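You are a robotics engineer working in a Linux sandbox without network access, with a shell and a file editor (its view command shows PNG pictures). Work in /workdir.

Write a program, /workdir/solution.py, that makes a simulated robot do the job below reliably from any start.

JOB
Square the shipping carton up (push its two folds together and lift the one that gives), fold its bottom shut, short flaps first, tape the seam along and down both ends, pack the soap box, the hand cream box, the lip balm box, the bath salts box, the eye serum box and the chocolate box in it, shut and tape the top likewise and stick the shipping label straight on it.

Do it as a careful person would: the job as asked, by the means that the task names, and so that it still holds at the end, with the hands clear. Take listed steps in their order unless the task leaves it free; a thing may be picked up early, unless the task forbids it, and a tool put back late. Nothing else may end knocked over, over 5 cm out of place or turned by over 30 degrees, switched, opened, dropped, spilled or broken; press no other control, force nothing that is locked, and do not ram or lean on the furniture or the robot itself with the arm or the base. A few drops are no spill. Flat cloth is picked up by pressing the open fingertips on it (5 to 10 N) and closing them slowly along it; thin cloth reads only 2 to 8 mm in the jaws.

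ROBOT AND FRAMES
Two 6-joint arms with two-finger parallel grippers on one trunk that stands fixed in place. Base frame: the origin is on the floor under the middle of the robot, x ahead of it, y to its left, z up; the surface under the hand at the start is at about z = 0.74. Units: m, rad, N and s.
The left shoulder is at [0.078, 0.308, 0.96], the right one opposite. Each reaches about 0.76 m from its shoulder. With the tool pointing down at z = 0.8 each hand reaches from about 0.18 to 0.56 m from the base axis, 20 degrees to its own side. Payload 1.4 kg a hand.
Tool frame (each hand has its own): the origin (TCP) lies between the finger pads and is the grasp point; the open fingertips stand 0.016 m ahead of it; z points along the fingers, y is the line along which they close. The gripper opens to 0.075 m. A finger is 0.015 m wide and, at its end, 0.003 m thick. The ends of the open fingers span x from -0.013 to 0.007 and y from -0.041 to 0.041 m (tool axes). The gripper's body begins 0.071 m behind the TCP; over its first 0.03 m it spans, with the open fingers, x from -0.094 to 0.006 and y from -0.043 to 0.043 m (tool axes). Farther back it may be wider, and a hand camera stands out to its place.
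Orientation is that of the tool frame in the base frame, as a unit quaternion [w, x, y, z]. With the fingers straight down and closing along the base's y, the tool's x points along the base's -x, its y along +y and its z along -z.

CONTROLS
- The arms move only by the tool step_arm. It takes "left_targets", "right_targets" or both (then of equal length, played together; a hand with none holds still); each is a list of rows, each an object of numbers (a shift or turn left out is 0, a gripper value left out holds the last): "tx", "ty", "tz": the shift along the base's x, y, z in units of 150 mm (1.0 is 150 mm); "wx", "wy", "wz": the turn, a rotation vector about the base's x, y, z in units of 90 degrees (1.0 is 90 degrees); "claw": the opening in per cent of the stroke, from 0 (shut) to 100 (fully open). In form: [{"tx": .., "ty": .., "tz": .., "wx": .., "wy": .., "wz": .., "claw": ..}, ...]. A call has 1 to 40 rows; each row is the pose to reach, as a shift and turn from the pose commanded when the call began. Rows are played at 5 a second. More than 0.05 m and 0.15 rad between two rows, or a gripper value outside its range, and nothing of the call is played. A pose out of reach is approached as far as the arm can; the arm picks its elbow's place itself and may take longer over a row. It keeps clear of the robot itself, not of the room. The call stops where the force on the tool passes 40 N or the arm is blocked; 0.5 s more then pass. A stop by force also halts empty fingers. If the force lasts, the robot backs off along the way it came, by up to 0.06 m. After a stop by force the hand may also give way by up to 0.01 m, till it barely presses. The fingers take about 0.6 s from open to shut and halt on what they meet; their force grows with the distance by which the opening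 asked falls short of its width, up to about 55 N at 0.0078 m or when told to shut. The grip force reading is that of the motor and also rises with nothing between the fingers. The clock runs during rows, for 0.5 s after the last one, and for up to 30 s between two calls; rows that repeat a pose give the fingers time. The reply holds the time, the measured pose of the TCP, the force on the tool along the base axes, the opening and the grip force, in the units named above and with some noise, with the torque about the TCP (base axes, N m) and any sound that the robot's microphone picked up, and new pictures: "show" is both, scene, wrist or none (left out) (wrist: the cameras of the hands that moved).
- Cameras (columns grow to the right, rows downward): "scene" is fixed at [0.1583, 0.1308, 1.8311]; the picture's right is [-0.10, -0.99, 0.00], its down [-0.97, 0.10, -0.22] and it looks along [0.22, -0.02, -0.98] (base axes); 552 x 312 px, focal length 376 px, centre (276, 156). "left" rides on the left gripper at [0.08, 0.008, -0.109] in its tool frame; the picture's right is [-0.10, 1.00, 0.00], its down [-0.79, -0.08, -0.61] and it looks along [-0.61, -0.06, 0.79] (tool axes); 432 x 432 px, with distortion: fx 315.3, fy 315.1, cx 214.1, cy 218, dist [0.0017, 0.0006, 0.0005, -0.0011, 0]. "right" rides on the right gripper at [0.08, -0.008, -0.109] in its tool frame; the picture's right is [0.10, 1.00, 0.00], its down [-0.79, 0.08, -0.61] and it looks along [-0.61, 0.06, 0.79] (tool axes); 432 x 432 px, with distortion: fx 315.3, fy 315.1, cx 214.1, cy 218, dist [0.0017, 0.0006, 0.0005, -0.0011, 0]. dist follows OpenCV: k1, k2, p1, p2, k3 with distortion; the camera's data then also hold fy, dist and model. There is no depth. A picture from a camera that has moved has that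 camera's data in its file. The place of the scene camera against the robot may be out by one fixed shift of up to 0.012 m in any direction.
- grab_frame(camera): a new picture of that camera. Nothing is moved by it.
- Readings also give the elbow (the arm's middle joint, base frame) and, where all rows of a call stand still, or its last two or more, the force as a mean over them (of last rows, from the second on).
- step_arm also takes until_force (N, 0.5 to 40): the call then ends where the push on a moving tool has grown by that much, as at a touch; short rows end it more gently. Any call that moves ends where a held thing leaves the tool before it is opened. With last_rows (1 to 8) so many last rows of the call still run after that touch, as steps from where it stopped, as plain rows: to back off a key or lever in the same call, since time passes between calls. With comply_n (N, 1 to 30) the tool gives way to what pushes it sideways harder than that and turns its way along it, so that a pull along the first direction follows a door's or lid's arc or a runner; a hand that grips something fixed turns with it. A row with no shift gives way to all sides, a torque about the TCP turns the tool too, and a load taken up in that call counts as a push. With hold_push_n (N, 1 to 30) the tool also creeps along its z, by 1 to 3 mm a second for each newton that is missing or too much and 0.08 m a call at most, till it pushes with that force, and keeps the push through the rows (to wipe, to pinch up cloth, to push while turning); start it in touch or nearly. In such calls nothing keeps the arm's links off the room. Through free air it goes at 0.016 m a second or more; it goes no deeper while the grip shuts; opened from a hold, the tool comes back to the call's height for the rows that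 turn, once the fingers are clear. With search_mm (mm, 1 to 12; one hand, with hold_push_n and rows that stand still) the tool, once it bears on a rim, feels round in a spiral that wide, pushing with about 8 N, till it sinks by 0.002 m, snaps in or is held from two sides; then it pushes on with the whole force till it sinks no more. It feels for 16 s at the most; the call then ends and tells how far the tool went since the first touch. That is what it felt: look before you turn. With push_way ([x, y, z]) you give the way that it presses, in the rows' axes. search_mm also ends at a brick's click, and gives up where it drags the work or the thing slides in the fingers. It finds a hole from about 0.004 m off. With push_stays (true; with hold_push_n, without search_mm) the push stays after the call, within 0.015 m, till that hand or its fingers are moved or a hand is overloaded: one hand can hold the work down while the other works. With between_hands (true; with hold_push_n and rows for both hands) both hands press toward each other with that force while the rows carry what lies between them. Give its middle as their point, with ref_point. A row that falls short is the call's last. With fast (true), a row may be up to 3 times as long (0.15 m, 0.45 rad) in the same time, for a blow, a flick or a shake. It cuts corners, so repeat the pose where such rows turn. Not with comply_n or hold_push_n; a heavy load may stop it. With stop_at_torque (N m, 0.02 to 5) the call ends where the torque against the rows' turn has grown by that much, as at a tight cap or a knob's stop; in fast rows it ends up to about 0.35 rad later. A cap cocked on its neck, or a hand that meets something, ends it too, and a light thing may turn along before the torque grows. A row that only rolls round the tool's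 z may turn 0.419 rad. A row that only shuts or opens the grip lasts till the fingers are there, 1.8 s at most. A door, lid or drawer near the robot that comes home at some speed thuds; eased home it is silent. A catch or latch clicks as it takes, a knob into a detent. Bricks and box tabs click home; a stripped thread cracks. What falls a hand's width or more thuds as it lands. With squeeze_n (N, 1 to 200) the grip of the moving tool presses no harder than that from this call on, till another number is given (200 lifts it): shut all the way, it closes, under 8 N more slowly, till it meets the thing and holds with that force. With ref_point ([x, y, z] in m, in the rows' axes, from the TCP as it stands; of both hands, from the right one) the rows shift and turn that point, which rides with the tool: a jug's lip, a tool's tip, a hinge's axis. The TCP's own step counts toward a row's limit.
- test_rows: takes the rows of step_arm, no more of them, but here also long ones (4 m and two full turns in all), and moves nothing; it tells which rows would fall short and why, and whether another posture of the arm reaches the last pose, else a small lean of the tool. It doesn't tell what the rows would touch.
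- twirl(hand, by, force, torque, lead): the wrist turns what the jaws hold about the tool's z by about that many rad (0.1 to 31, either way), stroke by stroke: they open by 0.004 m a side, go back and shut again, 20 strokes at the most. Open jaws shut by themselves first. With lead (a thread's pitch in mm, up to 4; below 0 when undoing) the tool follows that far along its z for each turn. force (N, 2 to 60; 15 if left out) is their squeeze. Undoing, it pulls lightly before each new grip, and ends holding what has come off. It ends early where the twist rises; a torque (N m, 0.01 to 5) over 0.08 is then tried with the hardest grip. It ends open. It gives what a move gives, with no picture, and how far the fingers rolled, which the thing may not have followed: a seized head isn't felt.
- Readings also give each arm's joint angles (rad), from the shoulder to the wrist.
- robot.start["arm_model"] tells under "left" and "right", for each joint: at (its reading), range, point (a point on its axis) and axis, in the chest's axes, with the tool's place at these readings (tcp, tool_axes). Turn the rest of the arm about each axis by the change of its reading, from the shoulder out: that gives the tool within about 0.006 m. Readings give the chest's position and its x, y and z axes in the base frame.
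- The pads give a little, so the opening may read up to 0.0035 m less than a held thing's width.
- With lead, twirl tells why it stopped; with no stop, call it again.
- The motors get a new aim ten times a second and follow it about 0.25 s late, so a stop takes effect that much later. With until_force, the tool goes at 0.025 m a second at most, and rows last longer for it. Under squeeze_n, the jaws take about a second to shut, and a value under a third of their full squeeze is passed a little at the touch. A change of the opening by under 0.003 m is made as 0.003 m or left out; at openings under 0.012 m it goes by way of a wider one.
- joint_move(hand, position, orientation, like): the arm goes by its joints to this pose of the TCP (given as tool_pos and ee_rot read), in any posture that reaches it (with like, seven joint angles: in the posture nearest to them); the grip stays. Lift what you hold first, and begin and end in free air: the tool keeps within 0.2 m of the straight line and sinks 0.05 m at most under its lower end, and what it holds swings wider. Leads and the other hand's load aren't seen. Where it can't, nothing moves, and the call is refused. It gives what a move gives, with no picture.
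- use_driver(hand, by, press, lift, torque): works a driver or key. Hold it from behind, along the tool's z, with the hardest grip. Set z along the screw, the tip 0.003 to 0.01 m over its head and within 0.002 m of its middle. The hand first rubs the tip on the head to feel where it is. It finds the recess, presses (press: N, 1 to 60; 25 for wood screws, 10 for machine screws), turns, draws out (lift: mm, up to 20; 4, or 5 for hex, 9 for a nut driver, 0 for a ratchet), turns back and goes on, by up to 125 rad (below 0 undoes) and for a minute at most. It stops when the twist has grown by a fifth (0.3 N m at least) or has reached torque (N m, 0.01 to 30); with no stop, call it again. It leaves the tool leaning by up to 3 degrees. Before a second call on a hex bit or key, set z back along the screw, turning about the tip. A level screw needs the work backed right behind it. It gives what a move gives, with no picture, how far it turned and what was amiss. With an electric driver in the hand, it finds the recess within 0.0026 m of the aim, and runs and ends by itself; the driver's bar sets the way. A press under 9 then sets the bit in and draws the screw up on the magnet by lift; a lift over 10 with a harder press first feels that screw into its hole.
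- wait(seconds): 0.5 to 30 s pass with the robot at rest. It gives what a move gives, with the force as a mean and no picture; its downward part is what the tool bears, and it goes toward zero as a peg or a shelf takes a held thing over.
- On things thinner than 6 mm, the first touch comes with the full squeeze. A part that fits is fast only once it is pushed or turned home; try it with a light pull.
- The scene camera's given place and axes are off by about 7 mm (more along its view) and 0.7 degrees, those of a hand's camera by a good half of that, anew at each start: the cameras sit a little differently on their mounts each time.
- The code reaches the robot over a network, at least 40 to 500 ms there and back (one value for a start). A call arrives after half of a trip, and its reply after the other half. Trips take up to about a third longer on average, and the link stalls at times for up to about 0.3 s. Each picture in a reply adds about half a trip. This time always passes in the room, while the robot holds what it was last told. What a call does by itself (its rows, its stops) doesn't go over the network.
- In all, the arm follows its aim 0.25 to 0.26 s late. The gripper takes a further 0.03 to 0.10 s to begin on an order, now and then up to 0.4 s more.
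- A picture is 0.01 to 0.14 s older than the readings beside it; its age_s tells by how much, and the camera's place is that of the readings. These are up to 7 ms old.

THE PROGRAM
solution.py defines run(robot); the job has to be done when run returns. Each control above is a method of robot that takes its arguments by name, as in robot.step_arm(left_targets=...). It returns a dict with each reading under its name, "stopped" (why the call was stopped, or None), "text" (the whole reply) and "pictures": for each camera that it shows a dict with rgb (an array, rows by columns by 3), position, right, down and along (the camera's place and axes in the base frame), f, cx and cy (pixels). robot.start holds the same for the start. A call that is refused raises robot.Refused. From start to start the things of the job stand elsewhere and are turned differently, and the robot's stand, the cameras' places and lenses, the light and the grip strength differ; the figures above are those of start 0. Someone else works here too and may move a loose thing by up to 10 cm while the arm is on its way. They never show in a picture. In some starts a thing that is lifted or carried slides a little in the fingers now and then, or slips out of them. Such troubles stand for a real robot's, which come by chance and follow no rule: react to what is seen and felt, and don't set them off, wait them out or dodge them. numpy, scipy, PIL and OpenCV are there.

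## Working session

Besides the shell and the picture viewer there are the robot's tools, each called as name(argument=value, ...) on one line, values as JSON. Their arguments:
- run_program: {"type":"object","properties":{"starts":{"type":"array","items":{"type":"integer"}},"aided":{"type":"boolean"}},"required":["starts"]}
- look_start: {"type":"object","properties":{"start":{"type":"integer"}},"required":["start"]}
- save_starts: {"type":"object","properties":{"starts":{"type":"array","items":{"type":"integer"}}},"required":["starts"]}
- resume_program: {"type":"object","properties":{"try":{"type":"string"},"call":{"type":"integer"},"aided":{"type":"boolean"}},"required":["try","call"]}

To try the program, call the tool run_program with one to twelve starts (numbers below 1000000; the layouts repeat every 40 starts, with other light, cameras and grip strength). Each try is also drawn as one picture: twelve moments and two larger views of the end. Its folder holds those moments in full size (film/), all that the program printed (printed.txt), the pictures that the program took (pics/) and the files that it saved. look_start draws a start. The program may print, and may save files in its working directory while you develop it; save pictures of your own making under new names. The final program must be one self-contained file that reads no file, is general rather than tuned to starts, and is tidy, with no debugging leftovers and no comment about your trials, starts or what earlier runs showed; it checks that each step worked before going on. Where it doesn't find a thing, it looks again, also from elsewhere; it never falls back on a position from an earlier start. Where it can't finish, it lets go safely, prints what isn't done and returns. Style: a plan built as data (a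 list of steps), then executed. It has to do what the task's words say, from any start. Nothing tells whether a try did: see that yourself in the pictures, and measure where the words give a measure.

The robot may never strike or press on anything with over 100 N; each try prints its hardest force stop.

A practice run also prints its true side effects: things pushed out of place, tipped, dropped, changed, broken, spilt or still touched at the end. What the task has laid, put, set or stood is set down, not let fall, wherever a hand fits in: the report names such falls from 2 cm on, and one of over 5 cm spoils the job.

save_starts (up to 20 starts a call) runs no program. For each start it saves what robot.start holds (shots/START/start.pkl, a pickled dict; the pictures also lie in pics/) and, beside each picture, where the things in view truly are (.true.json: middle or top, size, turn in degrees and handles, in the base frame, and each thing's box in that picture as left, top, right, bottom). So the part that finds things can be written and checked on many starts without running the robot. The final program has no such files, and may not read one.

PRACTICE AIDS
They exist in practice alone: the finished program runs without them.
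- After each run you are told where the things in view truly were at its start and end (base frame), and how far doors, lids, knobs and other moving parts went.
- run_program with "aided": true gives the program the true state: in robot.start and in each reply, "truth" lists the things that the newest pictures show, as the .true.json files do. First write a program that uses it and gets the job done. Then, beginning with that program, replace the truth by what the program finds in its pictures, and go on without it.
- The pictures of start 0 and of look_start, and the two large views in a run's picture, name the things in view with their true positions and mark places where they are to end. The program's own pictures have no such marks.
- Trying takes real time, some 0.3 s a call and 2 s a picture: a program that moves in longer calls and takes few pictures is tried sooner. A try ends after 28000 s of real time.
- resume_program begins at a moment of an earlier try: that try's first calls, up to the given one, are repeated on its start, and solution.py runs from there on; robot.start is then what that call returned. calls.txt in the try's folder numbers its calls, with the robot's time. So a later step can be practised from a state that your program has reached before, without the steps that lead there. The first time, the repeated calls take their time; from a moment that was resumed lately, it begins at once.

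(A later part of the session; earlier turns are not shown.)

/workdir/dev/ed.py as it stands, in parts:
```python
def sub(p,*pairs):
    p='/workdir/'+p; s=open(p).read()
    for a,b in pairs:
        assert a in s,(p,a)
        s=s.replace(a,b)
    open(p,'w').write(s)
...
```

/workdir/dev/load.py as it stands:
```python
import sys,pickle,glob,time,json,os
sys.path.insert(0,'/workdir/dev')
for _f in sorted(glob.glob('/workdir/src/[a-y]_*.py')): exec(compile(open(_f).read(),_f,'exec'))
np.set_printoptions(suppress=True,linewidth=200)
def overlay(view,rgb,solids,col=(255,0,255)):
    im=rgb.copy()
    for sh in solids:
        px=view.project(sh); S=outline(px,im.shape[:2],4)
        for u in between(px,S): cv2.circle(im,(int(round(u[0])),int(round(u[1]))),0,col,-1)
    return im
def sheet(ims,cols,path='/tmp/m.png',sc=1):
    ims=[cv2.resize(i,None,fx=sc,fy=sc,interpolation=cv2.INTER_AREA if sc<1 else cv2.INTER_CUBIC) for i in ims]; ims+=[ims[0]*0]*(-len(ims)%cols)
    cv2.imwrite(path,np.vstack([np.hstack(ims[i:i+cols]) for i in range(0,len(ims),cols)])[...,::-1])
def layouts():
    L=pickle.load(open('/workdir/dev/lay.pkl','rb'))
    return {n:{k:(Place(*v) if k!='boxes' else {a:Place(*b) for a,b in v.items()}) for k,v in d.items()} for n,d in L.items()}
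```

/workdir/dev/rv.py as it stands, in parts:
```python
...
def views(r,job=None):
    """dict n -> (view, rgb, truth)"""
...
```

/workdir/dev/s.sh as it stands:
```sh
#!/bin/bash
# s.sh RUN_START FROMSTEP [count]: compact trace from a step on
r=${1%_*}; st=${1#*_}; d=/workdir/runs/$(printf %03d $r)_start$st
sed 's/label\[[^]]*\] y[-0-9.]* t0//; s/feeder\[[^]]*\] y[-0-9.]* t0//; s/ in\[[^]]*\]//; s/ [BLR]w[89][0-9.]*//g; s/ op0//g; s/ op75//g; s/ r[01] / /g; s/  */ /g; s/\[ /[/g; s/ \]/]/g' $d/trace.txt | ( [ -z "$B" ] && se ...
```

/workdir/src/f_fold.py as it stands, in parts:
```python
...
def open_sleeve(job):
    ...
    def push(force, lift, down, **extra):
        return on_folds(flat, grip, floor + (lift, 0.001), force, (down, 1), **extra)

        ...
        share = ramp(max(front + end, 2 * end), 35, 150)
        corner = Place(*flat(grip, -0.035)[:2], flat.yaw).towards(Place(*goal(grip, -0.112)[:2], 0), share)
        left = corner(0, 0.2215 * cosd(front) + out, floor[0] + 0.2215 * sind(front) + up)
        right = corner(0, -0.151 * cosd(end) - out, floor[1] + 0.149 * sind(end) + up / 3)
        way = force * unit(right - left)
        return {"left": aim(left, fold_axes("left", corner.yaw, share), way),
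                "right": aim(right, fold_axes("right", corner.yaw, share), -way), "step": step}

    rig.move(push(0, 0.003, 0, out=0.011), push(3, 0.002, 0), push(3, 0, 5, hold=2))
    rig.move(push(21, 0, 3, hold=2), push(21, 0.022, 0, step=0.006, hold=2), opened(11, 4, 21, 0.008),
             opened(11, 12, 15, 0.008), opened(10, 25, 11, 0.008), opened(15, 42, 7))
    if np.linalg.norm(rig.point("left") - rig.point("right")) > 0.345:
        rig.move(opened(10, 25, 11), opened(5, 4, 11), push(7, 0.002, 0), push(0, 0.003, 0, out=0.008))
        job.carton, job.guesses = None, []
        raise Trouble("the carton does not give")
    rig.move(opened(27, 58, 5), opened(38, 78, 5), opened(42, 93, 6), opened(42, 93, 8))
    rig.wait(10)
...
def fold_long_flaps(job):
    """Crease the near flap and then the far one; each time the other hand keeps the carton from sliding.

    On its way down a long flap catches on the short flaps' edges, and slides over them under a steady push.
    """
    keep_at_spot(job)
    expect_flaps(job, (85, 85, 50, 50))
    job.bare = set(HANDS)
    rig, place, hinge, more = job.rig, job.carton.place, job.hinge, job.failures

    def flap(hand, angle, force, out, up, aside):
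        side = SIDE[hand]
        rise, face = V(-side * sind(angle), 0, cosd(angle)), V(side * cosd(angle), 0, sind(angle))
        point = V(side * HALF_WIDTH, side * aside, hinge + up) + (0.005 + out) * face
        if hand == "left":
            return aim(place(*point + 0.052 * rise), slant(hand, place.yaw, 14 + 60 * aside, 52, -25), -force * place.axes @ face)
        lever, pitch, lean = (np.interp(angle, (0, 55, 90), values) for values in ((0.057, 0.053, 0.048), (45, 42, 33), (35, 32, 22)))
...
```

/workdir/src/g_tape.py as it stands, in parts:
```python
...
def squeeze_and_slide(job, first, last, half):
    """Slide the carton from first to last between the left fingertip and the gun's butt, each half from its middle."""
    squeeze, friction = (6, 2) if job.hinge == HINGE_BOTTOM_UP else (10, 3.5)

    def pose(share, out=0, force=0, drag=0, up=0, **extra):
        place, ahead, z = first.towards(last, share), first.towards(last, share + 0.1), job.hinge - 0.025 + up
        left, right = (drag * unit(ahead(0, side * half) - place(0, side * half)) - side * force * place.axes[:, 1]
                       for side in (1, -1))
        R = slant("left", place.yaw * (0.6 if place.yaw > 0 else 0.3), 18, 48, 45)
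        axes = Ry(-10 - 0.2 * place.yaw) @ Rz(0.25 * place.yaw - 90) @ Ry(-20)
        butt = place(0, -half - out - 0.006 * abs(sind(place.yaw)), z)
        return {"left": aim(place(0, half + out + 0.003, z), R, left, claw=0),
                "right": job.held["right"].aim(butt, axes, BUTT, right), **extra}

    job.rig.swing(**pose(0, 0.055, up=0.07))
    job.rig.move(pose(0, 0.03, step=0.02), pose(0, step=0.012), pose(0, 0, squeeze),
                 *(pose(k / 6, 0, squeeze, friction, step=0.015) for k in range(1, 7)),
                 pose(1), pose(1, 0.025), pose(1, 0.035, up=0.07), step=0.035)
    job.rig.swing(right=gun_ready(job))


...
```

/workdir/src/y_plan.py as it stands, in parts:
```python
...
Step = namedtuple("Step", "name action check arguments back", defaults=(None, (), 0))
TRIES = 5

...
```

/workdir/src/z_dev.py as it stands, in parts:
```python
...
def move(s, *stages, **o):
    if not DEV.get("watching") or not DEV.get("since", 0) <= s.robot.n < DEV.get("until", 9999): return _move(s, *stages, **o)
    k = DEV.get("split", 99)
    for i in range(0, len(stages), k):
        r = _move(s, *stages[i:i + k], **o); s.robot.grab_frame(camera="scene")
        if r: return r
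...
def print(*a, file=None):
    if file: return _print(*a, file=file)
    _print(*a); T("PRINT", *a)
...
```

```bash
cd /workdir; grep -E "^====|PRINT" runs/102_start43/trace.txt | cut -c1-150 | sed -n 22,70p;  W=220 dev/s.sh 102_43 26 26 | grep -vE "GRASP"
```

```text
==== 11 tape the bottom from the other end
==== 12 lay the gun down and inspect the bottom tape
==== 13 turn the carton over
==== 14 spread the short top flaps
==== 15 pack the soap box
==== 16 pack the hand cream box
==== 17 pack the lip balm box
==== 18 pack the bath salts box
==== 19 pack the eye serum box
==== 20 pack the chocolate box
==== 21 fold the short top flaps
==== 22 fold the long top flaps
==== 23 set the carton right
==== 24 tape the top from one end
==== 25 turn the carton round
PRINT turn the carton round: the move was stopped: stopped in row 13 (left hand): the force on the tool passed its limit at 40 N (the readings are fro
==== None withdraw
==== 25 turn the carton round
PRINT turn the carton round: the move was stopped: stopped in row 10 (left hand): the force on the tool passed its limit at 40 N (the readings are fro
==== None withdraw
==== 25 turn the carton round
PRINT turn the carton round: the move was stopped: stopped in row 11 (left hand): the force on the tool passed its limit at 40 N (the readings are fro
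==== None withdraw
==== 25 turn the carton round
PRINT turn the carton round: the move was stopped: stopped in row 11 (left hand): the force on the tool passed its limit at 40 N (the readings are fro
==== None withdraw
==== 25 turn the carton round
==== 26 tape the top from the other end
==== 27 lay the gun down and inspect the top tape
==== 28 put the tape gun back
==== 29 take the label
==== 30 lay the label on the carton
==== 31 press the label down
==== 32 take the hands away
PRINT ok 638 1632
==== 26 tape the top from the other end
[566] t=1455 | l [0.35 -0.084 1.188] e[-1 -2 -1] F[1 0 -0] 
[567] left t=1455 C[0.519, 0.066, 0.79] y-75 t90 gun[0.472, -0.285, 1.09] y90.0 t91 Bt90 Ft90.2 Lt89.9
[568] t=1459 | l [0.421 0.126 0.917] e[-0 0 1] F[-1 1 0] op48 | r [0.487 -0.122 0.844] e[1 -1 2] F[-1 1 -2] op22 
[569] t=1463 | l [0.412 0.106 0.836] e[-18 9 -8] r5 F[-3 4 23] op47 | r [0.482 -0.098 0.785] e[2 -1 2] F[-2 -0 -2] op22 
[570] NOTE ['heard: rip, snap, rip']
[570] t=1465 | r [0.471 -0.068 0.801] e[-1 -1 -4] F[2 -8 -6] op22 
[571] NOTE ['heard: rip']
[571] t=1467 | r [0.467 -0.068 0.841] e[-6 4 -0] F[0 0 -5] op22 
[572] t=1470 | r [0.473 -0.068 0.875] e[0 2 1] F[-0 -1 -3] op22 
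[573] NOTE ['heard: rip, rip']
[573] t=1474 | r [0.445 0.019 0.846] e[-8 12 -7] r2 F[2 0 5] op22 
[574] t=1477 | l [0.368 0.327 0.9] e[-0 -2 -1] F[-2 -1 -1] op48 
[575] NOTE ['heard: rip, rip']
[575] t=1481 | r [0.408 0.183 0.857] e[0 2 2] F[1 3 -4] op22 
[576] t=1482 | r [0.407 0.187 0.835] e[0 3 2] F[1 3 -4] op22 
[577] NOTE ['heard: snap']
[577] t=1483 | r [0.409 0.192 0.835] e[3 9 11] r2 F[2 2 -2] op22 
[578] t=1486 | r [0.471 -0.045 0.924] e[4 3 3] F[0 1 -4] op22 
[579] t=1488 | r [0.463 -0.221 0.953] e[3 0 3] F[-0 1 -3] op22 
[580] t=1491 | l [0.3 0.163 1.035] e[0 -1 -1] F[0 1 -2] 
[581] left t=1491 C[0.52, 0.066, 0.79] y-75 t90 gun[0.474, -0.283, 1.094] y87.0 t91 Bt90.1 Ft90.3 Lt90
[582] t=1495 | l [0.395 0.202 1.006] e[-0 1 1] F[-4 0 -1] 
[583] left t=1495 C[0.52, 0.066, 0.79] y-75 t90 gun[0.474, -0.283, 1.094] y87.0 t91 Bt90.1 Ft90.3 Lt90
==== 27 lay the gun down and inspect the top tape
```

```bash
cd /workdir; W=230 dev/s.sh 102_43 25 62 | grep -vE "GRASP|^PRINT" | sed 's/the force on the tool.*//' | awk '/left t=/{if(last==$4$5$6) next; last=$4$5$6} {print}'; grep -E "passed its limit" runs/102_start43/trace.txt | head -2 | cut -c1-600
```

```text
==== 25 turn the carton round
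[478] t=1181 | l [0.355 -0.099 1.187] e[3 -5 1] F[2 -2 2] 
[479] left t=1181 C[0.335, 0.009, 0.79] y105 t90 gun[0.472, -0.298, 1.089] y99.0 t90 Bt90.3 Ft90.3 Lt90
[480] t=1189 | l [0.365 0.197 0.883] e[3 -0 0] F[-1 -1 0] | r [0.45 -0.132 0.885] e[0 0 2] F[0 -1 -4] op22 
[481] NOTE ['stopped in row 13 (left hand): 
[481] t=1192 | l [0.366 0.145 0.811] e[67 8 -72] r17 F[-3 2 0] op10 GIVE3 | r [0.457 -0.079 0.821] e[-68 -12 -62] r9 F[3 -3 2] op22 stopped in row 13 (left hand): 
==== None withdraw
[483] t=1197 | l [0.351 0.18 0.949] e[4 -3 1] F[-1 -1 -2] op12 | r [0.451 -0.162 1.028] e[-4 4 -2] r6 F[4 3 -2] op22 GIVE6 
[484] t=1203 | l [0.188 0.225 1.068] e[4 -4 3] F[-0 0 -2] | r [0.458 -0.242 0.951] e[-2 -4 1] r2 F[1 0 -2] op22 
[487] t=1208 | l [0.265 0.154 1.033] e[-0 1 2] F[0 -0 1] 
[488] left t=1208 C[0.34, 0.007, 0.79] y109 t90 gun[0.471, -0.3, 1.09] y95.0 t90 Bt90.3 Ft90.3 Lt90 Rt90
[489] t=1211 | l [0.361 0.185 1.005] e[-0 0 -1] F[-2 0 -1] 
==== 25 turn the carton round
[491] t=1216 | l [0.351 -0.097 1.181] e[-0 -1 -6] F[2 -2 1] 
[493] t=1224 | l [0.354 0.199 0.883] e[1 -1 0] F[-1 -2 -0] | r [0.467 -0.124 0.887] e[2 -0 4] F[-3 -3 -4] op22 
[494] t=1230 | l [0.298 0.138 0.878] e[-1 1 -5] F[1 -1 -1] GIVE3 | r [0.525 -0.066 0.882] e[-1 1 -1] F[4 3 -3] op22 
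[495] t=1235 | r [0.46 -0.232 0.951] e[-0 1 1] F[2 1 -2] op22 
[496] t=1242 | l [0.265 0.153 1.029] e[-0 -0 -2] F[0 -1 -1] op74 
[497] left t=1242 C[0.366, -0.029, 0.79] y142 t90 gun[0.472, -0.292, 1.091] y95.0 t90 Bt90.2 Ft90.3 Lt90 Rt90
[498] t=1245 | l [0.361 0.185 1.006] e[-1 0 -0] F[-2 -0 -1] op74 
[500] t=1250 | l [0.352 -0.091 1.185] e[1 -2 -3] F[-0 -0 -0] op74 
[502] t=1258 | l [0.495 0.143 0.884] e[-1 0 1] F[-2 -1 -0] | r [0.325 -0.071 0.885] e[0 -0 2] F[-1 -3 -4] op22 
[503] t=1265 | l [0.323 0.113 0.88] e[-2 1 -3] F[0 0 -1] | r [0.5 -0.046 0.877] e[1 -2 -6] F[-2 -2 -4] op22 
[504] t=1270 | r [0.461 -0.232 0.952] e[1 2 2] F[2 1 -3] op22 
[505] t=1277 | l [0.264 0.154 1.028] e[-1 1 -4] F[1 2 -3] 
[506] left t=1277 C[0.473, -0.026, 0.79] y-158 t90 gun[0.472, -0.293, 1.093] y96.0 t90 Bt90.2 Ft90.3 Lt90 Rt90
[507] t=1281 | l [0.361 0.185 1.006] e[-1 -0 -0] F[-1 0 -1] 
[509] t=1286 | l [0.353 -0.092 1.188] e[2 -2 -1] F[1 -2 1] 
[511] t=1292 | l [0.392 0.174 0.883] e[2 -1 0] F[1 0 0] | r [0.491 -0.077 0.885] e[0 1 2] F[-4 -4 -5] op22 
[512] NOTE ['stopped in row 10 (left hand): 
[512] t=1295 | l [0.404 0.128 0.812] e[79 15 -71] r16 F[-0 1 1] | r [0.472 -0.03 0.821] e[-28 14 -62] r9 F[2 -1 -0] op22 stopped in row 10 (left hand): 
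==== None withdraw
[514] t=1300 | l [0.387 0.161 0.951] e[2 -4 3] F[2 1 1] op12 | r [0.472 -0.112 1.026] e[-1 4 -4] r12 F[-0 -0 -5] op22 GIVE13 
[515] t=1305 | l [0.186 0.225 1.068] e[2 -3 3] r2 F[-1 -1 -2] | r [0.461 -0.22 0.954] e[1 2 4] F[2 -2 -1] op22 
[518] t=1310 | l [0.265 0.156 1.031] e[0 3 -0] F[-0 -1 2] 
[519] left t=1310 C[0.47, -0.022, 0.79] y-162 t90 gun[0.474, -0.282, 1.091] y92.0 t91 Bt90.2 Ft90.3 Lt90 Rt90
[520] t=1313 | l [0.361 0.187 1.006] e[-1 2 -1] F[-1 -0 -1] 
==== 25 turn the carton round
[522] t=1318 | l [0.353 -0.079 1.185] e[1 1 -4] F[1 0 0] 
[524] t=1325 | l [0.401 0.184 0.883] e[2 -0 0] F[-2 -2 0] | r [0.485 -0.074 0.886] e[1 0 3] F[2 2 -4] op22 
[525] NOTE ['stopped in row 11 (left hand): 
[525] t=1328 | l [0.413 0.135 0.813] e[87 22 -70] r18 F[0 -0 -1] | r [0.466 -0.027 0.82] e[-34 17 -63] r11 F[2 -2 3] op22 stopped in row 11 (left hand): 
==== None withdraw
[527] t=1333 | l [0.396 0.17 0.948] e[2 -3 0] F[-0 -0 -2] op12 | r [0.467 -0.108 1.027] e[2 2 -3] r15 F[-2 -2 -6] op22 GIVE15 
[528] t=1338 | l [0.186 0.226 1.067] e[1 -3 2] F[1 1 3] | r [0.463 -0.212 0.954] e[3 4 4] F[2 0 -1] op22 
[531] t=1343 | l [0.265 0.154 1.032] e[-0 1 1] F[1 0 1] 
[481] NOTE ['stopped in row 13 (left hand): the force on the tool passed its limit at 40 N (the readings are from after the stop); the commanded pose is ']
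[481] t=1192 | l [0.366 0.145 0.811] e[ 67   8 -72] r17 F[-3  2  0] op10 GIVE3 | r [ 0.457 -0.079  0.821] e[-68 -12 -62] r9 F[ 3 -3  2] op22 stopped in row 13 (left hand): the force on the tool passed its limit at 40 N (the readings are from after the stop); the commanded pose is now the measured one
```

```bash
cd /workdir; ls -d runs/*start47 runs/*start55; python3 - <<'EOF'
import pickle,glob
for d in sorted(glob.glob('runs/*start47')+glob.glob('runs/*start55')):
    try: f=open(d+'/log.pkl','rb')
    except: continue
    L=[]
    while True:
        try: L.append(pickle.load(f))
        except EOFError: break
    k=[i for i,r in enumerate(L) if 'thud' in r.get('text','')]
    print(d,len(L),[L[i]['n'] for i in k])
    if not k: continue
    for r in L[max(k[0]-12,0):k[0]+6]:
        g=[t for t in r.get('truth') or [] if 'gun' in t['name']]
        print(' ',r['n'],r['call'][:4],r.get('t'),r.get('right_tool_pos'),r.get('right_opening'),r.get('right_grip_force'),[(t['centre'],t['yaw'],t['tilt']) for t in g],[l for l in r['text'].split('\n') if 'heard' in l or 'left the' in l])
EOF
```

```text
runs/093_start47
runs/098_start55
runs/093_start47 147 [119]
  107 step 264.9 [0.3666, -0.2767, 0.7926] 0.0216 58.4 [([0.389, -0.34, 0.769], -86.0, 0)] []
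  108 step 266.3 [0.3603, -0.2714, 0.7662] 0.0598 0.2 [([0.391, -0.34, 0.769], -87.0, 0)] []
  109 step 268.2 [0.3572, -0.2497, 0.8899] 0.0598 0.1 [([0.391, -0.34, 0.769], -87.0, 0)] []
  110 step 272.6 [0.3235, -0.2947, 0.9645] 0.0745 0.1 [([0.391, -0.34, 0.769], -87.0, 0)] []
  111 grab None None None None [([0.391, -0.34, 0.769], -87.0, 0)] []
  112 step 276.6 [0.3691, -0.2639, 0.8972] 0.0598 0.0 [([0.391, -0.34, 0.769], -87.0, 0)] []
  113 step 278.8 [0.3709, -0.2831, 0.7677] 0.0598 0.1 [([0.391, -0.34, 0.769], -87.0, 0)] []
  114 step 279.7 [0.3708, -0.286, 0.7666] 0.0598 0.1 [([0.391, -0.34, 0.769], -87.0, 0)] []
  115 step 281.3 [0.3707, -0.287, 0.7663] 0.022 57.5 [([0.39, -0.34, 0.769], -87.0, 0)] []
  116 step 283.0 [0.3688, -0.2874, 0.8057] 0.022 58.2 [([0.388, -0.341, 0.807], -87.0, 0)] []
  117 step 285.4 [0.3712, -0.2853, 1.0222] 0.022 57.9 [([0.389, -0.339, 1.025], -87.0, 2)] []
  118 step 289.5 [0.4752, -0.2626, 1.1388] 0.022 58.1 [([0.465, -0.275, 1.089], 106.0, 90)] []
  119 step 291.4 [0.5374, -0.2377, 1.12] 0.0 44.0 [] ['heard: thud', 'stopped in row 6 (right hand): the held thing left the tool; the commanded pose is now the measured one']
  120 step 292.6 [0.5368, -0.265, 1.1207] 0.0 44.3 [] []
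  121 step 293.9 [0.5543, -0.2349, 1.0912] 0.0 44.8 [] []
  122 join 294.8 [0.5538, -0.234, 1.0912] 0.0 43.8 [] []
  123 join 295.6 [0.5538, -0.234, 1.0912] 0.0 44.3 [] []
  124 step 299.7 [0.5614, -0.2402, 0.9876] 0.0 44.1 [] []
runs/098_start55 356 [290]
  278 grab None None None None [([0.476, -0.283, 1.09], 108.0, 89)] []
  279 step 738.1 [0.4342, -0.2079, 0.9808] 0.0218 56.3 [([0.445, -0.268, 1.005], -95.0, 23)] []
  280 step 742.9 [0.4528, -0.1964, 0.9801] 0.0218 56.2 [([0.466, -0.252, 1.007], -92.0, 26)] []
  281 step 748.5 [0.4755, -0.2681, 1.1594] 0.0218 56.0 [([0.473, -0.279, 1.091], 112.0, 89)] []
  282 step 753.3 [0.4755, -0.2682, 1.159] 0.0218 55.9 [([0.473, -0.279, 1.091], 112.0, 89)] []
  283 grab None None None None [([0.473, -0.279, 1.091], 112.0, 89)] []
  284 step 756.1 [0.4752, -0.2684, 1.1586] 0.0218 56.3 [([0.473, -0.279, 1.091], 112.0, 89)] []
  285 grab None None None None [([0.473, -0.28, 1.091], 112.0, 89)] []
  286 step 760.3 [0.4752, -0.2686, 1.1584] 0.0218 55.8 [([0.473, -0.28, 1.09], 112.0, 89)] []
  287 grab None None None None [([0.473, -0.28, 1.09], 112.0, 89)] []
  288 step 768.2 [0.4324, -0.207, 0.9804] 0.0218 56.0 [([0.444, -0.267, 1.004], -95.0, 23)] []
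  289 step 773.0 [0.4512, -0.1937, 0.9792] 0.0218 55.6 [([0.465, -0.25, 1.005], -92.0, 26)] []
  290 step 778.6 [0.4761, -0.2712, 1.189] 0.0127 0.1 [([0.483, -0.303, 0.862], 113.0, 80)] ['heard: thud']
  291 step 779.4 [0.4758, -0.2714, 1.1921] 0.0 43.3 [([0.476, -0.419, 0.767], 137.0, 176)] ['stopped in row 1 (right hand): the held thing left the tool; the commanded pose is now the measured one']
  292 wait 781.0 [0.4756, -0.2711, 1.1917] 0.0 43.5 [([0.476, -0.419, 0.767], 137.0, 176)] []
  293 step 782.6 [0.4389, -0.278, 1.1985] 0.012 0.0 [([0.476, -0.419, 0.767], 137.0, 176)] []
  294 step 786.1 [0.18, -0.2249, 1.067] 0.0749 0.0 [([0.476, -0.419, 0.767], 137.0, 176)] []
  295 join 787.0 [0.18, -0.2249, 1.067] 0.0749 0.2 [([0.476, -0.419, 0.767], 137.0, 176)] []
```

```bash
cd /workdir; cat > /tmp/v.py <<'EOF'
exec(open('/workdir/dev/rv.py').read())
V_=views('98_55')
ns=[n for n in V_ if n>291 and V_[n].arm.name=='right']
print(ns)
sheet([V_[n].rgb for n in ns[:8]],4,sc=0.8)
for n in ns[:1]: print([t for t in V_[n].truth if 'gun' in t['name'] or 'label' in t['name']])
EOF
python3 /tmp/v.py
```

```text
[299, 302, 304, 306, 308, 310, 312, 315, 317, 319, 321, 327, 330, 332, 334, 336, 338, 340, 343, 345, 347, 349, 355]
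[{'name': 'shipping label', 'centre': [0.38, -0.522, 0.815], 'size': [0.076, 0.114, 0.0], 'yaw': -84.0, 'tilt': 0, 'foot_top_z': [0.814, 0.816]}]
```

View /tmp/m.png

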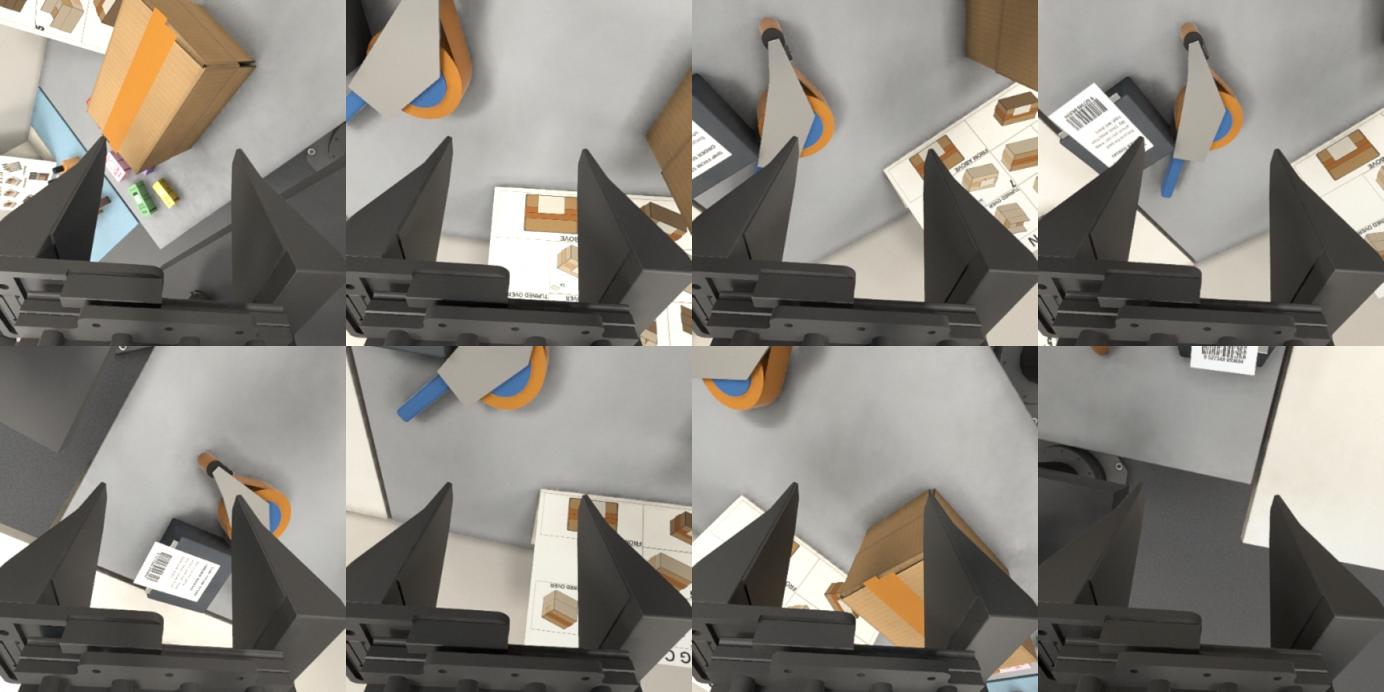

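```bash
cd /workdir; cat > /tmp/e4.py <<'EOF'
exec(open('/workdir/dev/ed.py').read())
sub('src/g_tape.py',('''    job.rig.move(pose(0, 0.03, step=0.02), pose(0, step=0.012), pose(0, 0, squeeze),
''','''    job.rig.move(pose(0, 0.03, step=0.02), pose(0, step=0.008), *(pose(0, 0, force) for force in (1, 2, 3.5, 5, squeeze, squeeze)),
'''))
sub('src/f_fold.py',('push(3, 0.002, 0), push(3, 0, 5, hold=2))','push(3, 0.002, 0), push(3, 0, 1), push(3, 0, 2.5), push(3, 0, 5, hold=2))'),
('job.hinge, job.failures','job.hinge, min(job.failures, 4)'))
sub('src/y_plan.py',('TRIES = 5','TRIES = 7'))
EOF
python3 /tmp/e4.py; python3 dev/build.py final; python3 dev/lint.py; python3 dev/build.py show=box,gun,label
```

```text
2177 lines
2283 lines
```

run_program(starts=[121,124,125,126,128,132,135,137,138,142,143,146], aided=true)

```text
start 121: the program ran to its end; ended at 949 s after 389 calls; force stops 0; side effects: none; picture: runs/104_start121/film.png
truly, at the start (base frame, m): shipping carton middle [0.38, 0.086, 0.742], turned -80.0 degrees; soap box middle [0.246, 0.288, 0.754], turned -56.0 degrees; shipping carton inside top [0.339, 0.079, 0.818], turned -80.0 degrees; hand cream box middle [0.226, 0.409, 0.755], turned -115.0 degrees; lip balm box middle [0.355, 0.304, 0.752], turned -79.0 degrees; bath salts box middle [0.365, 0.385, 0.756], turned -81.0 degrees; eye serum box middle [0.484, 0.289, 0.756], turned -50.0 degrees; chocolate box middle [0.55, 0.386, 0.751], turned -86.0 degrees; shipping label middle [0.306, -0.421, 0.815], turned -97.0 degrees; shipping carton front bottom flap middle [0.295, 0.071, 0.742], turned to 0.0 degrees (shut 90.0, open 0.0); shipping carton back bottom flap middle [0.322, -0.077, 0.751], turned to 0.0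 degrees (shut 90.0, open 0.0); shipping carton left bottom flap middle [0.293, 0.106, 0.748], turned to 0.0 degrees (shut 90.0, open 0.0); shipping carton back wall middle [0.407, -0.061, 0.751], turned to 178.0 degrees (shut 90.0, open 0.0); shipping carton left wall middle [0.374, 0.121, 0.748], turned to 2.0 degrees (shut 90.0, open 0.0); shipping carton front top flap middle [0.465, 0.101, 0.742], turned to 0.0 degrees (shut 90.0, open 0.0); shipping carton left top flap middle [0.455, 0.135, 0.748], turned to 0.0 degrees (shut 90.0, open 0.0)
truly, at the end (base frame, m): shipping carton middle [0.522, 0.058, 0.864], turned 109.0 degrees; soap box middle [0.246, 0.288, 0.754], turned -56.0 degrees; shipping carton inside top [0.449, 0.034, 0.906], turned 109.0 degrees; hand cream box middle [0.226, 0.409, 0.755], turned -115.0 degrees; lip balm box middle [0.355, 0.304, 0.752], turned -79.0 degrees; bath salts box middle [0.365, 0.385, 0.756], turned -81.0 degrees; eye serum box middle [0.402, 0.466, 0.756], turned -90.0 degrees; chocolate box middle [0.55, 0.386, 0.751], turned -86.0 degrees; shipping label middle [0.306, -0.421, 0.815], turned -97.0 degrees; shipping carton right bottom flap middle [0.425, 0.104, 0.908], turned to 90.0 degrees (shut 90.0, open 0.0); shipping carton right wall middle [0.413, 0.14, 0.864], turned to 89.7 degrees (shut 90.0, open 0.0); shipping carton back bottom flap middle [0.412, 0.022, 0.912], turned to 90.2 degrees (shut 90.0, open 0.0); shipping carton back wall middle [0.376, 0.01, 0.864], turned to 90.3 degrees (shut 90.0, open 0.0); shipping carton right top flap middle [0.413, 0.14, 0.782], turned to -0.0 degrees (shut 90.0, open 0.0); shipping carton left bottom flap middle [0.472, -0.036, 0.908], turned to 90.0 degrees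 (shut 90.0, open 0.0); label feeder middle [0.332, -0.424, 0.777], turned -97.0 degrees
truly, parts that move: shipping carton front bottom flap turns from 90 (shut) to 0 (open) degrees: 0 at the start, 0 to 90.3 on the way, 90.3 at the end; shipping carton back bottom flap turns from 90 (shut) to 0 (open) degrees: 0 at the start, -20.6 to 90.3 on the way, 90.2 at the end; shipping carton left bottom flap turns from 90 (shut) to 0 (open) degrees: 0 at the start, 0 to 140.1 on the way, 90 at the end; shipping carton back wall turns from 90 (shut) to 0 (open) degrees: 178 at the start, 45 to 178 on the way, 90.3 at the end; shipping carton left wall turns from 90 (shut) to 0 (open) degrees: 2 at the start, 2 to 135 on the way, 89.7 at the end; shipping carton front top flap turns from 90 (shut) to 0 (open) degrees: 0 at the start, 0 to 1.2 on the way, 0.4 at the end; shipping carton left top flap turns from 90 (shut) to 0 (open) degrees: 0 at the start, 0 to 1.2 on the way, 1.2 at the end; shipping carton right bottom flap turns from 90 (shut) to 0 (open) degrees: -0 at the start, -0 to 139.6 on the way, 90 at the end
tape the bottom from the other end: the move was stopped: stopped in row 18 (right hand): the held thing left the tool; the commanded pose is now the measured one
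turn the carton round: the tape gun is not to be seen
turn the carton round: the tape gun is not to be seen
turn the carton round: the tape gun is not to be seen
turn the carton round: the tape gun is not to be seen
turn the carton round: the tape gun is not to be seen
turn the carton round: the tape gun is not to be seen
turn the carton round: the tape gun is not to be seen
FAILED turn the carton round

start 124: the program ran to its end; ended at 1682 s after 570 calls; force stops 1, the hardest at 40 N; side effects: none; picture: runs/104_start124/film.png
truly, at the start (base frame, m): shipping carton middle [0.471, 0.168, 0.742], turned -122.0 degrees; soap box middle [0.263, 0.379, 0.754], turned -88.0 degrees; shipping carton inside top [0.435, 0.19, 0.818], turned -122.0 degrees; hand cream box middle [0.277, 0.469, 0.755], turned -121.0 degrees; lip balm box middle [0.359, 0.386, 0.752], turned -72.0 degrees; bath salts box middle [0.403, 0.487, 0.756], turned -116.0 degrees; eye serum box middle [0.521, 0.34, 0.756], turned -111.0 degrees; chocolate box middle [0.555, 0.474, 0.751], turned -119.0 degrees; shipping label middle [0.356, -0.36, 0.815], turned -88.0 degrees; shipping carton back bottom flap middle [0.319, 0.085, 0.751], turned to 0.0 degrees (shut 90.0, open 0.0); shipping carton right bottom flap middle [0.304, 0.053, 0.744], turned to -0.0 degrees (shut 90.0, open 0.0); shipping carton back wall middle [0.392, 0.04, 0.751], turned to 178.0 degrees (shut 90.0, open 0.0); shipping carton back top flap middle [0.466, -0.005, 0.751], turned to 0.0 degrees (shut 90.0, open 0.0); shipping carton front bottom flap middle [0.397, 0.213, 0.742], turned to 0.0 degrees (shut 90.0, open 0.0); shipping carton left bottom flap middle [0.419, 0.241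, 0.748], turned to 0.0 degrees (shut 90.0, open 0.0); blue tape gun middle [0.391, -0.177, 0.769], turned -7.0 degrees
truly, at the end (base frame, m): shipping carton middle [0.489, 0.106, 0.79], turned -83.0 degrees; shipping label middle [0.415, 0.098, 0.84], turned 8.0 degrees; shipping carton left top flap middle [0.404, 0.169, 0.834], turned to 89.9 degrees (shut 90.0, open 0.0); shipping carton back top flap middle [0.375, 0.091, 0.838], turned to 90.1 degrees (shut 90.0, open 0.0); shipping carton back wall middle [0.337, 0.087, 0.79], turned to 90.1 degrees (shut 90.0, open 0.0); shipping carton left wall middle [0.399, 0.207, 0.79], turned to 89.9 degrees (shut 90.0, open 0.0); label feeder middle [0.382, -0.359, 0.777], turned -88.0 degrees; shipping carton front top flap middle [0.452, 0.101, 0.838], turned to 90.2 degrees (shut 90.0, open 0.0); blue tape gun middle [0.386, -0.18, 0.769], turned -7.0 degrees; shipping carton right top flap middle [0.423, 0.023, 0.834], turned to 89.9 degrees (shut 90.0, open 0.0); shipping carton right wall middle [0.427, -0.015, 0.79], turned to 89.9 degrees (shut 90.0, open 0.0)
truly, parts that move: shipping carton back bottom flap turns from 90 (shut) to 0 (open) degrees: 0 at the start, -19.3 to 90.3 on the way, 90 at the end; shipping carton right bottom flap turns from 90 (shut) to 0 (open) degrees: -0 at the start, -0 to 138.8 on the way, 89.7 at the end; shipping carton back wall turns from 90 (shut) to 0 (open) degrees: 178 at the start, 45 to 178 on the way, 90.1 at the end; shipping carton back top flap turns from 90 (shut) to 0 (open) degrees: 0 at the start, -2.2 to 90.3 on the way, 90.1 at the end; shipping carton front bottom flap turns from 90 (shut) to 0 (open) degrees: 0 at the start, 0 to 90.3 on the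 way, 90 at the end; shipping carton left bottom flap turns from 90 (shut) to 0 (open) degrees: 0 at the start, 0 to 138.6 on the way, 89.7 at the end; shipping carton left wall turns from 90 (shut) to 0 (open) degrees: 2 at the start, 2 to 135 on the way, 89.9 at the end; shipping carton right wall turns from 90 (shut) to 0 (open) degrees: 2 at the start, 2 to 135 on the way, 89.9 at the end
turn the carton round: the move was stopped: stopped in row 18 (left hand): the force on the tool passed its limit at 40 N (the readings are from after the stop); the commanded pose is now the measured one
pack the soap box: the move was stopped: stopped in row 3 (left hand): the held thing left the tool; the commanded pose is now the measured one
pack the chocolate box: the move was stopped: stopped in row 5 (left hand): the held thing left the tool; the commanded pose is now the measured one
ok 570 1682

start 125: the program ran to its end; ended at 1515 s after 506 calls; force stops 1, the hardest at 40 N; side effects: none; picture: runs/104_start125/film.png
truly, at the start (base frame, m): shipping carton middle [0.521, 0.146, 0.742], turned -86.0 degrees; soap box middle [0.402, 0.332, 0.754], turned -79.0 degrees; shipping carton inside top [0.479, 0.143, 0.818], turned -86.0 degrees; hand cream box middle [0.38, 0.459, 0.755], turned -64.0 degrees; lip balm box middle [0.523, 0.311, 0.752], turned -97.0 degrees; bath salts box middle [0.524, 0.43, 0.756], turned -85.0 degrees; eye serum box middle [0.669, 0.335, 0.756], turned -103.0 degrees; chocolate box middle [0.63, 0.469, 0.751], turned -117.0 degrees; shipping label middle [0.401, -0.418, 0.815], turned -100.0 degrees; shipping carton back bottom flap middle [0.446, -0.01, 0.751], turned to 0.0 degrees (shut 90.0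, open 0.0); shipping carton right bottom flap middle [0.452, -0.045, 0.744], turned to -0.0 degrees (shut 90.0, open 0.0); shipping carton front bottom flap middle [0.434, 0.14, 0.742], turned to 0.0 degrees (shut 90.0, open 0.0); shipping carton left bottom flap middle [0.436, 0.175, 0.748], turned to 0.0 degrees (shut 90.0, open 0.0); shipping carton back wall middle [0.532, -0.003, 0.751], turned to 178.0 degrees (shut 90.0, open 0.0); shipping carton left wall middle [0.518, 0.181, 0.748], turned to 2.0 degrees (shut 90.0, open 0.0); blue tape gun middle [0.51, -0.211, 0.769], turned 11.0 degrees
truly, at the end (base frame, m): shipping carton middle [0.49, 0.109, 0.79], turned -70.0 degrees; shipping label middle [0.418, 0.084, 0.84], turned 19.0 degrees; shipping carton left top flap middle [0.392, 0.152, 0.834], turned to 89.9 degrees (shut 90.0, open 0.0); shipping carton back top flap middle [0.381, 0.07, 0.838], turned to 90.1 degrees (shut 90.0, open 0.0); shipping carton left wall middle [0.38, 0.188, 0.79], turned to 90.0 degrees (shut 90.0, open 0.0); shipping carton back wall middle [0.345, 0.057, 0.79], turned to 90.0 degrees (shut 90.0, open 0.0); shipping carton front top flap middle [0.454, 0.096, 0.838], turned to 90.2 degrees (shut 90.0, open 0.0); shipping carton right top flap middle [0.442, 0.014, 0.834], turned to 89.9 degrees (shut 90.0, open 0.0); label feeder middle [0.427, -0.422, 0.777], turned -100.0 degrees; shipping carton right wall middle [0.455, -0.022, 0.79], turned to 90.0 degrees (shut 90.0, open 0.0)
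truly, parts that move: shipping carton back bottom flap turns from 90 (shut) to 0 (open) degrees: 0 at the start, -19.1 to 90.3 on the way, 90 at the end; shipping carton right bottom flap turns from 90 (shut) to 0 (open) degrees: -0 at the start, -0 to 138.6 on the way, 89.7 at the end; shipping carton front bottom flap turns from 90 (shut) to 0 (open) degrees: 0 at the start, 0 to 90.4 on the way, 90 at the end; shipping carton left bottom flap turns from 90 (shut) to 0 (open) degrees: 0 at the start, 0 to 138.7 on the way, 89.7 at the end; shipping carton back wall turns from 90 (shut) to 0 (open) degrees: 178 at the start, 45 to 178 on the way, 90 at the end; shipping carton left wall turns from 90 (shut) to 0 (open) degrees: 2 at the start, 2 to 135 on the way, 90 at the end; shipping carton left top flap turns from 90 (shut) to 0 (open) degrees: 0 at the start, -112.4 to 135.2 on the way, 89.9 at the end; shipping carton front top flap turns from 90 (shut) to 0 (open) degrees: 0 at the start, 0 to 90.3 on the way, 90.2 at the end
fold the short top flaps: a short flap did not go far enough down
turn the carton round: the move was stopped: stopped in row 15 (left hand): the force on the tool passed its limit at 40 N (the readings are from after the stop); the commanded pose is now the measured one
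ok 506 1514

start 126: the program ran to its end; ended at 1143 s after 445 calls; force stops 0; side effects: none; picture: runs/104_start126/film.png
truly, at the start (base frame, m): shipping carton middle [0.541, 0.154, 0.742], turned -81.0 degrees; soap box middle [0.387, 0.335, 0.754], turned -61.0 degrees; shipping carton inside top [0.5, 0.147, 0.818], turned -81.0 degrees; hand cream box middle [0.373, 0.449, 0.755], turned -96.0 degrees; lip balm box middle [0.49, 0.336, 0.752], turned -106.0 degrees; bath salts box middle [0.531, 0.49, 0.756], turned -76.0 degrees; eye serum box middle [0.619, 0.4, 0.756], turned -87.0 degrees; chocolate box middle [0.666, 0.49, 0.751], turned -112.0 degrees; shipping label middle [0.534, -0.374, 0.815], turned -89.0 degrees; shipping carton back bottom flap middle [0.48, -0.008, 0.751], turned to 0.0 degrees (shut 90.0, open 0.0); shipping carton right bottom flap middle [0.49, -0.042, 0.744], turned to -0.0 degrees (shut 90.0, open 0.0); shipping carton front bottom flap middle [0.456, 0.14, 0.742], turned to 0.0 degrees (shut 90.0, open 0.0); shipping carton left bottom flap middle [0.454, 0.175, 0.748], turned to 0.0 degrees (shut 90.0, open 0.0); shipping carton back wall middle [0.565, 0.006, 0.751], turned to 178.0 degrees (shut 90.0, open 0.0); shipping carton left wall middle [0.536, 0.188, 0.748], turned to 2.0 degrees (shut 90.0, open 0.0); blue tape gun middle [0.536, -0.21, 0.769], turned 6.0 degrees
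truly, at the end (base frame, m): shipping carton middle [0.295, 0.056, 0.79], turned 107.0 degrees; soap box middle [0.4, 0.139, 0.761], turned -161.0 degrees; shipping carton inside top [0.369, 0.078, 0.748], turned 107.0 degrees; hand cream box middle [0.424, 0.036, 0.762], turned -164.0 degrees; lip balm box middle [0.419, 0.092, 0.789], turned -167.0 degrees; bath salts box middle [0.355, 0.025, 0.763], turned -165.0 degrees; eye serum box middle [0.299, 0.106, 0.763], turned -163.0 degrees; chocolate box middle [0.666, 0.49, 0.751], turned -112.0 degrees; shipping label middle [0.534, -0.374, 0.815], turned -89.0 degrees; shipping carton right top flap middle [0.327, 0.218, 0.85], turned to -64.9 degrees (shut 90.0, open 0.0); shipping carton front top flap middle [0.294, 0.056, 0.876], turned to -1.4 degrees (shut 90.0, open 0.0); shipping carton right wall middle [0.337, 0.185, 0.79], turned to 89.9 degrees (shut 90.0, open 0.0); shipping carton back top flap middle [0.443, 0.1, 0.876], turned to -0.5 degrees (shut 90.0, open 0.0); shipping carton left top flap middle [0.411, -0.063, 0.85], turned to -65.5 degrees (shut 90.0, open 0.0); blue tape gun middle [0.364, -0.287, 0.769], turned -79.0 degrees; shipping carton right bottom flap middle [0.348, 0.148, 0.745], turned to 89.7 degrees (shut 90.0, open 0.0)
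truly, parts that move: shipping carton back bottom flap turns from 90 (shut) to 0 (open) degrees: 0 at the start, -17.7 to 90.3 on the way, 90 at the end; shipping carton right bottom flap turns from 90 (shut) to 0 (open) degrees: -0 at the start, -0 to 139.1 on the way, 89.7 at the end; shipping carton front bottom flap turns from 90 (shut) to 0 (open) degrees: 0 at the start, 0 to 90.3 on the way, 90 at the end; shipping carton left bottom flap turns from 90 (shut) to 0 (open) degrees: 0 at the start, 0 to 139.1 on the way, 89.7 at the end; shipping carton back wall turns from 90 (shut) to 0 (open) degrees: 178 at the start, 45 to 178 on the way, 90.1 at the end; shipping carton left wall turns from 90 (shut) to 0 (open) degrees: 2 at the start, 2 to 135 on the way, 89.9 at the end; shipping carton left top flap turns from 90 (shut) to 0 (open) degrees: 0 at the start, -110.8 to 0 on the way, -65.5 at the end; shipping carton front top flap turns from 90 (shut) to 0 (open) degrees: 0 at the start, -2.9 to 2.8 on the way, -1.4 at the end
pack the lip balm box: that did not work
pack the eye serum box: the eye serum box is not between the fingers
pack the eye serum box: that did not work
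pack the eye serum box: the eye serum box is not between the fingers
pack the eye serum box: the eye serum box is not between the fingers
pack the eye serum box: the eye serum box is not between the fingers
pack the eye serum box: the eye serum box is not between the fingers
pack the eye serum box: the eye serum box is not between the fingers
FAILED pack the eye serum box

start 128: the program ran to its end; ended at 1637 s after 618 calls; force stops 1, the hardest at 40 N; side effects: none; picture: runs/104_start128/film.png
truly, at the start (base frame, m): shipping carton middle [0.471, 0.225, 0.742], turned -83.0 degrees; soap box middle [0.407, 0.404, 0.754], turned -78.0 degrees; shipping carton inside top [0.43, 0.22, 0.818], turned -83.0 degrees; hand cream box middle [0.37, 0.532, 0.755], turned -74.0 degrees; lip balm box middle [0.522, 0.413, 0.752], turned -108.0 degrees; bath salts box middle [0.531, 0.547, 0.756], turned -106.0 degrees; eye serum box middle [0.625, 0.405, 0.756], turned -90.0 degrees; chocolate box middle [0.678, 0.488, 0.751], turned -66.0 degrees; shipping label middle [0.41, -0.317, 0.815], turned -89.0 degrees; shipping carton back bottom flap middle [0.404, 0.066, 0.751], turned to 0.0 degrees (shut 90.0, open 0.0); shipping carton right bottom flap middle [0.412, 0.032, 0.744], turned to -0.0 degrees (shut 90.0, open 0.0); shipping carton left bottom flap middle [0.385, 0.25, 0.748], turned to 0.0 degrees (shut 90.0, open 0.0); shipping carton back wall middle [0.49, 0.077, 0.751], turned to 178.0 degrees (shut 90.0, open 0.0); shipping carton front bottom flap middle [0.386, 0.215, 0.742], turned to 0.0 degrees (shut 90.0, open 0.0); shipping carton left wall middle [0.467, 0.26, 0.748], turned to 2.0 degrees (shut 90.0, open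 0.0); blue tape gun middle [0.485, -0.108, 0.769], turned 0.0 degrees
truly, at the end (base frame, m): shipping carton middle [0.472, 0.111, 0.79], turned -78.0 degrees; shipping label middle [0.401, 0.099, 0.84], turned 12.0 degrees; shipping carton left top flap middle [0.381, 0.167, 0.834], turned to 89.9 degrees (shut 90.0, open 0.0); shipping carton back top flap middle [0.359, 0.087, 0.838], turned to 90.1 degrees (shut 90.0, open 0.0); shipping carton left wall middle [0.373, 0.204, 0.79], turned to 89.9 degrees (shut 90.0, open 0.0); shipping carton back wall middle [0.322, 0.079, 0.79], turned to 90.1 degrees (shut 90.0, open 0.0); shipping carton front top flap middle [0.435, 0.103, 0.838], turned to 90.3 degrees (shut 90.0, open 0.0); shipping carton right top flap middle [0.412, 0.023, 0.834], turned to 89.9 degrees (shut 90.0, open 0.0); label feeder middle [0.436, -0.317, 0.777], turned -89.0 degrees; shipping carton right wall middle [0.42, -0.015, 0.79], turned to 89.9 degrees (shut 90.0, open 0.0)
truly, parts that move: shipping carton back bottom flap turns from 90 (shut) to 0 (open) degrees: 0 at the start, -18.7 to 90.4 on the way, 90 at the end; shipping carton right bottom flap turns from 90 (shut) to 0 (open) degrees: -0 at the start, -0 to 138.7 on the way, 89.7 at the end; shipping carton left bottom flap turns from 90 (shut) to 0 (open) degrees: 0 at the start, 0 to 139.1 on the way, 89.7 at the end; shipping carton back wall turns from 90 (shut) to 0 (open) degrees: 178 at the start, 45 to 178 on the way, 90.1 at the end; shipping carton front bottom flap turns from 90 (shut) to 0 (open) degrees: 0 at the start, -0.1 to 90.4 on the way, 90 at the end; shipping carton left wall turns from 90 (shut) to 0 (open) degrees: 2 at the start, 2 to 135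 on the way, 89.9 at the end; shipping carton left top flap turns from 90 (shut) to 0 (open) degrees: 0 at the start, -110.8 to 135.3 on the way, 89.9 at the end; shipping carton front top flap turns from 90 (shut) to 0 (open) degrees: 0 at the start, -3.2 to 90.3 on the way, 90.3 at the end
turn the carton round: the move was stopped: stopped in row 26 (left hand): the force on the tool passed its limit at 40 N (the readings are from after the stop); the commanded pose is now the measured one
lay the gun down and inspect the bottom tape: that did not work
ok 618 1636

start 132: the program ran to its end; ended at 1412 s after 527 calls; force stops 0; side effects: none; picture: runs/104_start132/film.png
truly, at the start (base frame, m): shipping carton middle [0.48, 0.234, 0.742], turned -75.0 degrees; soap box middle [0.419, 0.403, 0.754], turned -89.0 degrees; shipping carton inside top [0.44, 0.223, 0.818], turned -75.0 degrees; hand cream box middle [0.508, 0.593, 0.755], turned -91.0 degrees; lip balm box middle [0.525, 0.425, 0.752], turned -82.0 degrees; bath salts box middle [0.494, 0.513, 0.756], turned -88.0 degrees; eye serum box middle [0.633, 0.438, 0.756], turned -110.0 degrees; chocolate box middle [0.619, 0.522, 0.751], turned -103.0 degrees; shipping label middle [0.559, -0.322, 0.815], turned -76.0 degrees; shipping carton back bottom flap middle [0.435, 0.067, 0.751], turned to 0.0 degrees (shut 90.0, open 0.0); shipping carton right bottom flap middle [0.447, 0.034, 0.744], turned to -0.0 degrees (shut 90.0, open 0.0); shipping carton left bottom flap middle [0.392, 0.247, 0.748], turned to 0.0 degrees (shut 90.0, open 0.0); shipping carton front bottom flap middle [0.397, 0.212, 0.742], turned to 0.0 degrees (shut 90.0, open 0.0); shipping carton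 left wall middle [0.471, 0.268, 0.748], turned to 2.0 degrees (shut 90.0, open 0.0); shipping carton back wall middle [0.518, 0.089, 0.751], turned to 178.0 degrees (shut 90.0, open 0.0); shipping carton left top flap middle [0.551, 0.288, 0.748], turned to 0.0 degrees (shut 90.0, open 0.0)
truly, at the end (base frame, m): shipping carton middle [0.494, 0.127, 0.79], turned -70.0 degrees; shipping label middle [0.426, 0.102, 0.84], turned 21.0 degrees; shipping carton left top flap middle [0.397, 0.169, 0.834], turned to 90.0 degrees (shut 90.0, open 0.0); shipping carton back top flap middle [0.386, 0.087, 0.838], turned to 90.1 degrees (shut 90.0, open 0.0); shipping carton left wall middle [0.383, 0.205, 0.79], turned to 89.9 degrees (shut 90.0, open 0.0); shipping carton back wall middle [0.35, 0.074, 0.79], turned to 90.1 degrees (shut 90.0, open 0.0); shipping carton front top flap middle [0.458, 0.114, 0.838], turned to 90.3 degrees (shut 90.0, open 0.0); shipping carton right top flap middle [0.448, 0.031, 0.834], turned to 90.0 degrees (shut 90.0, open 0.0)
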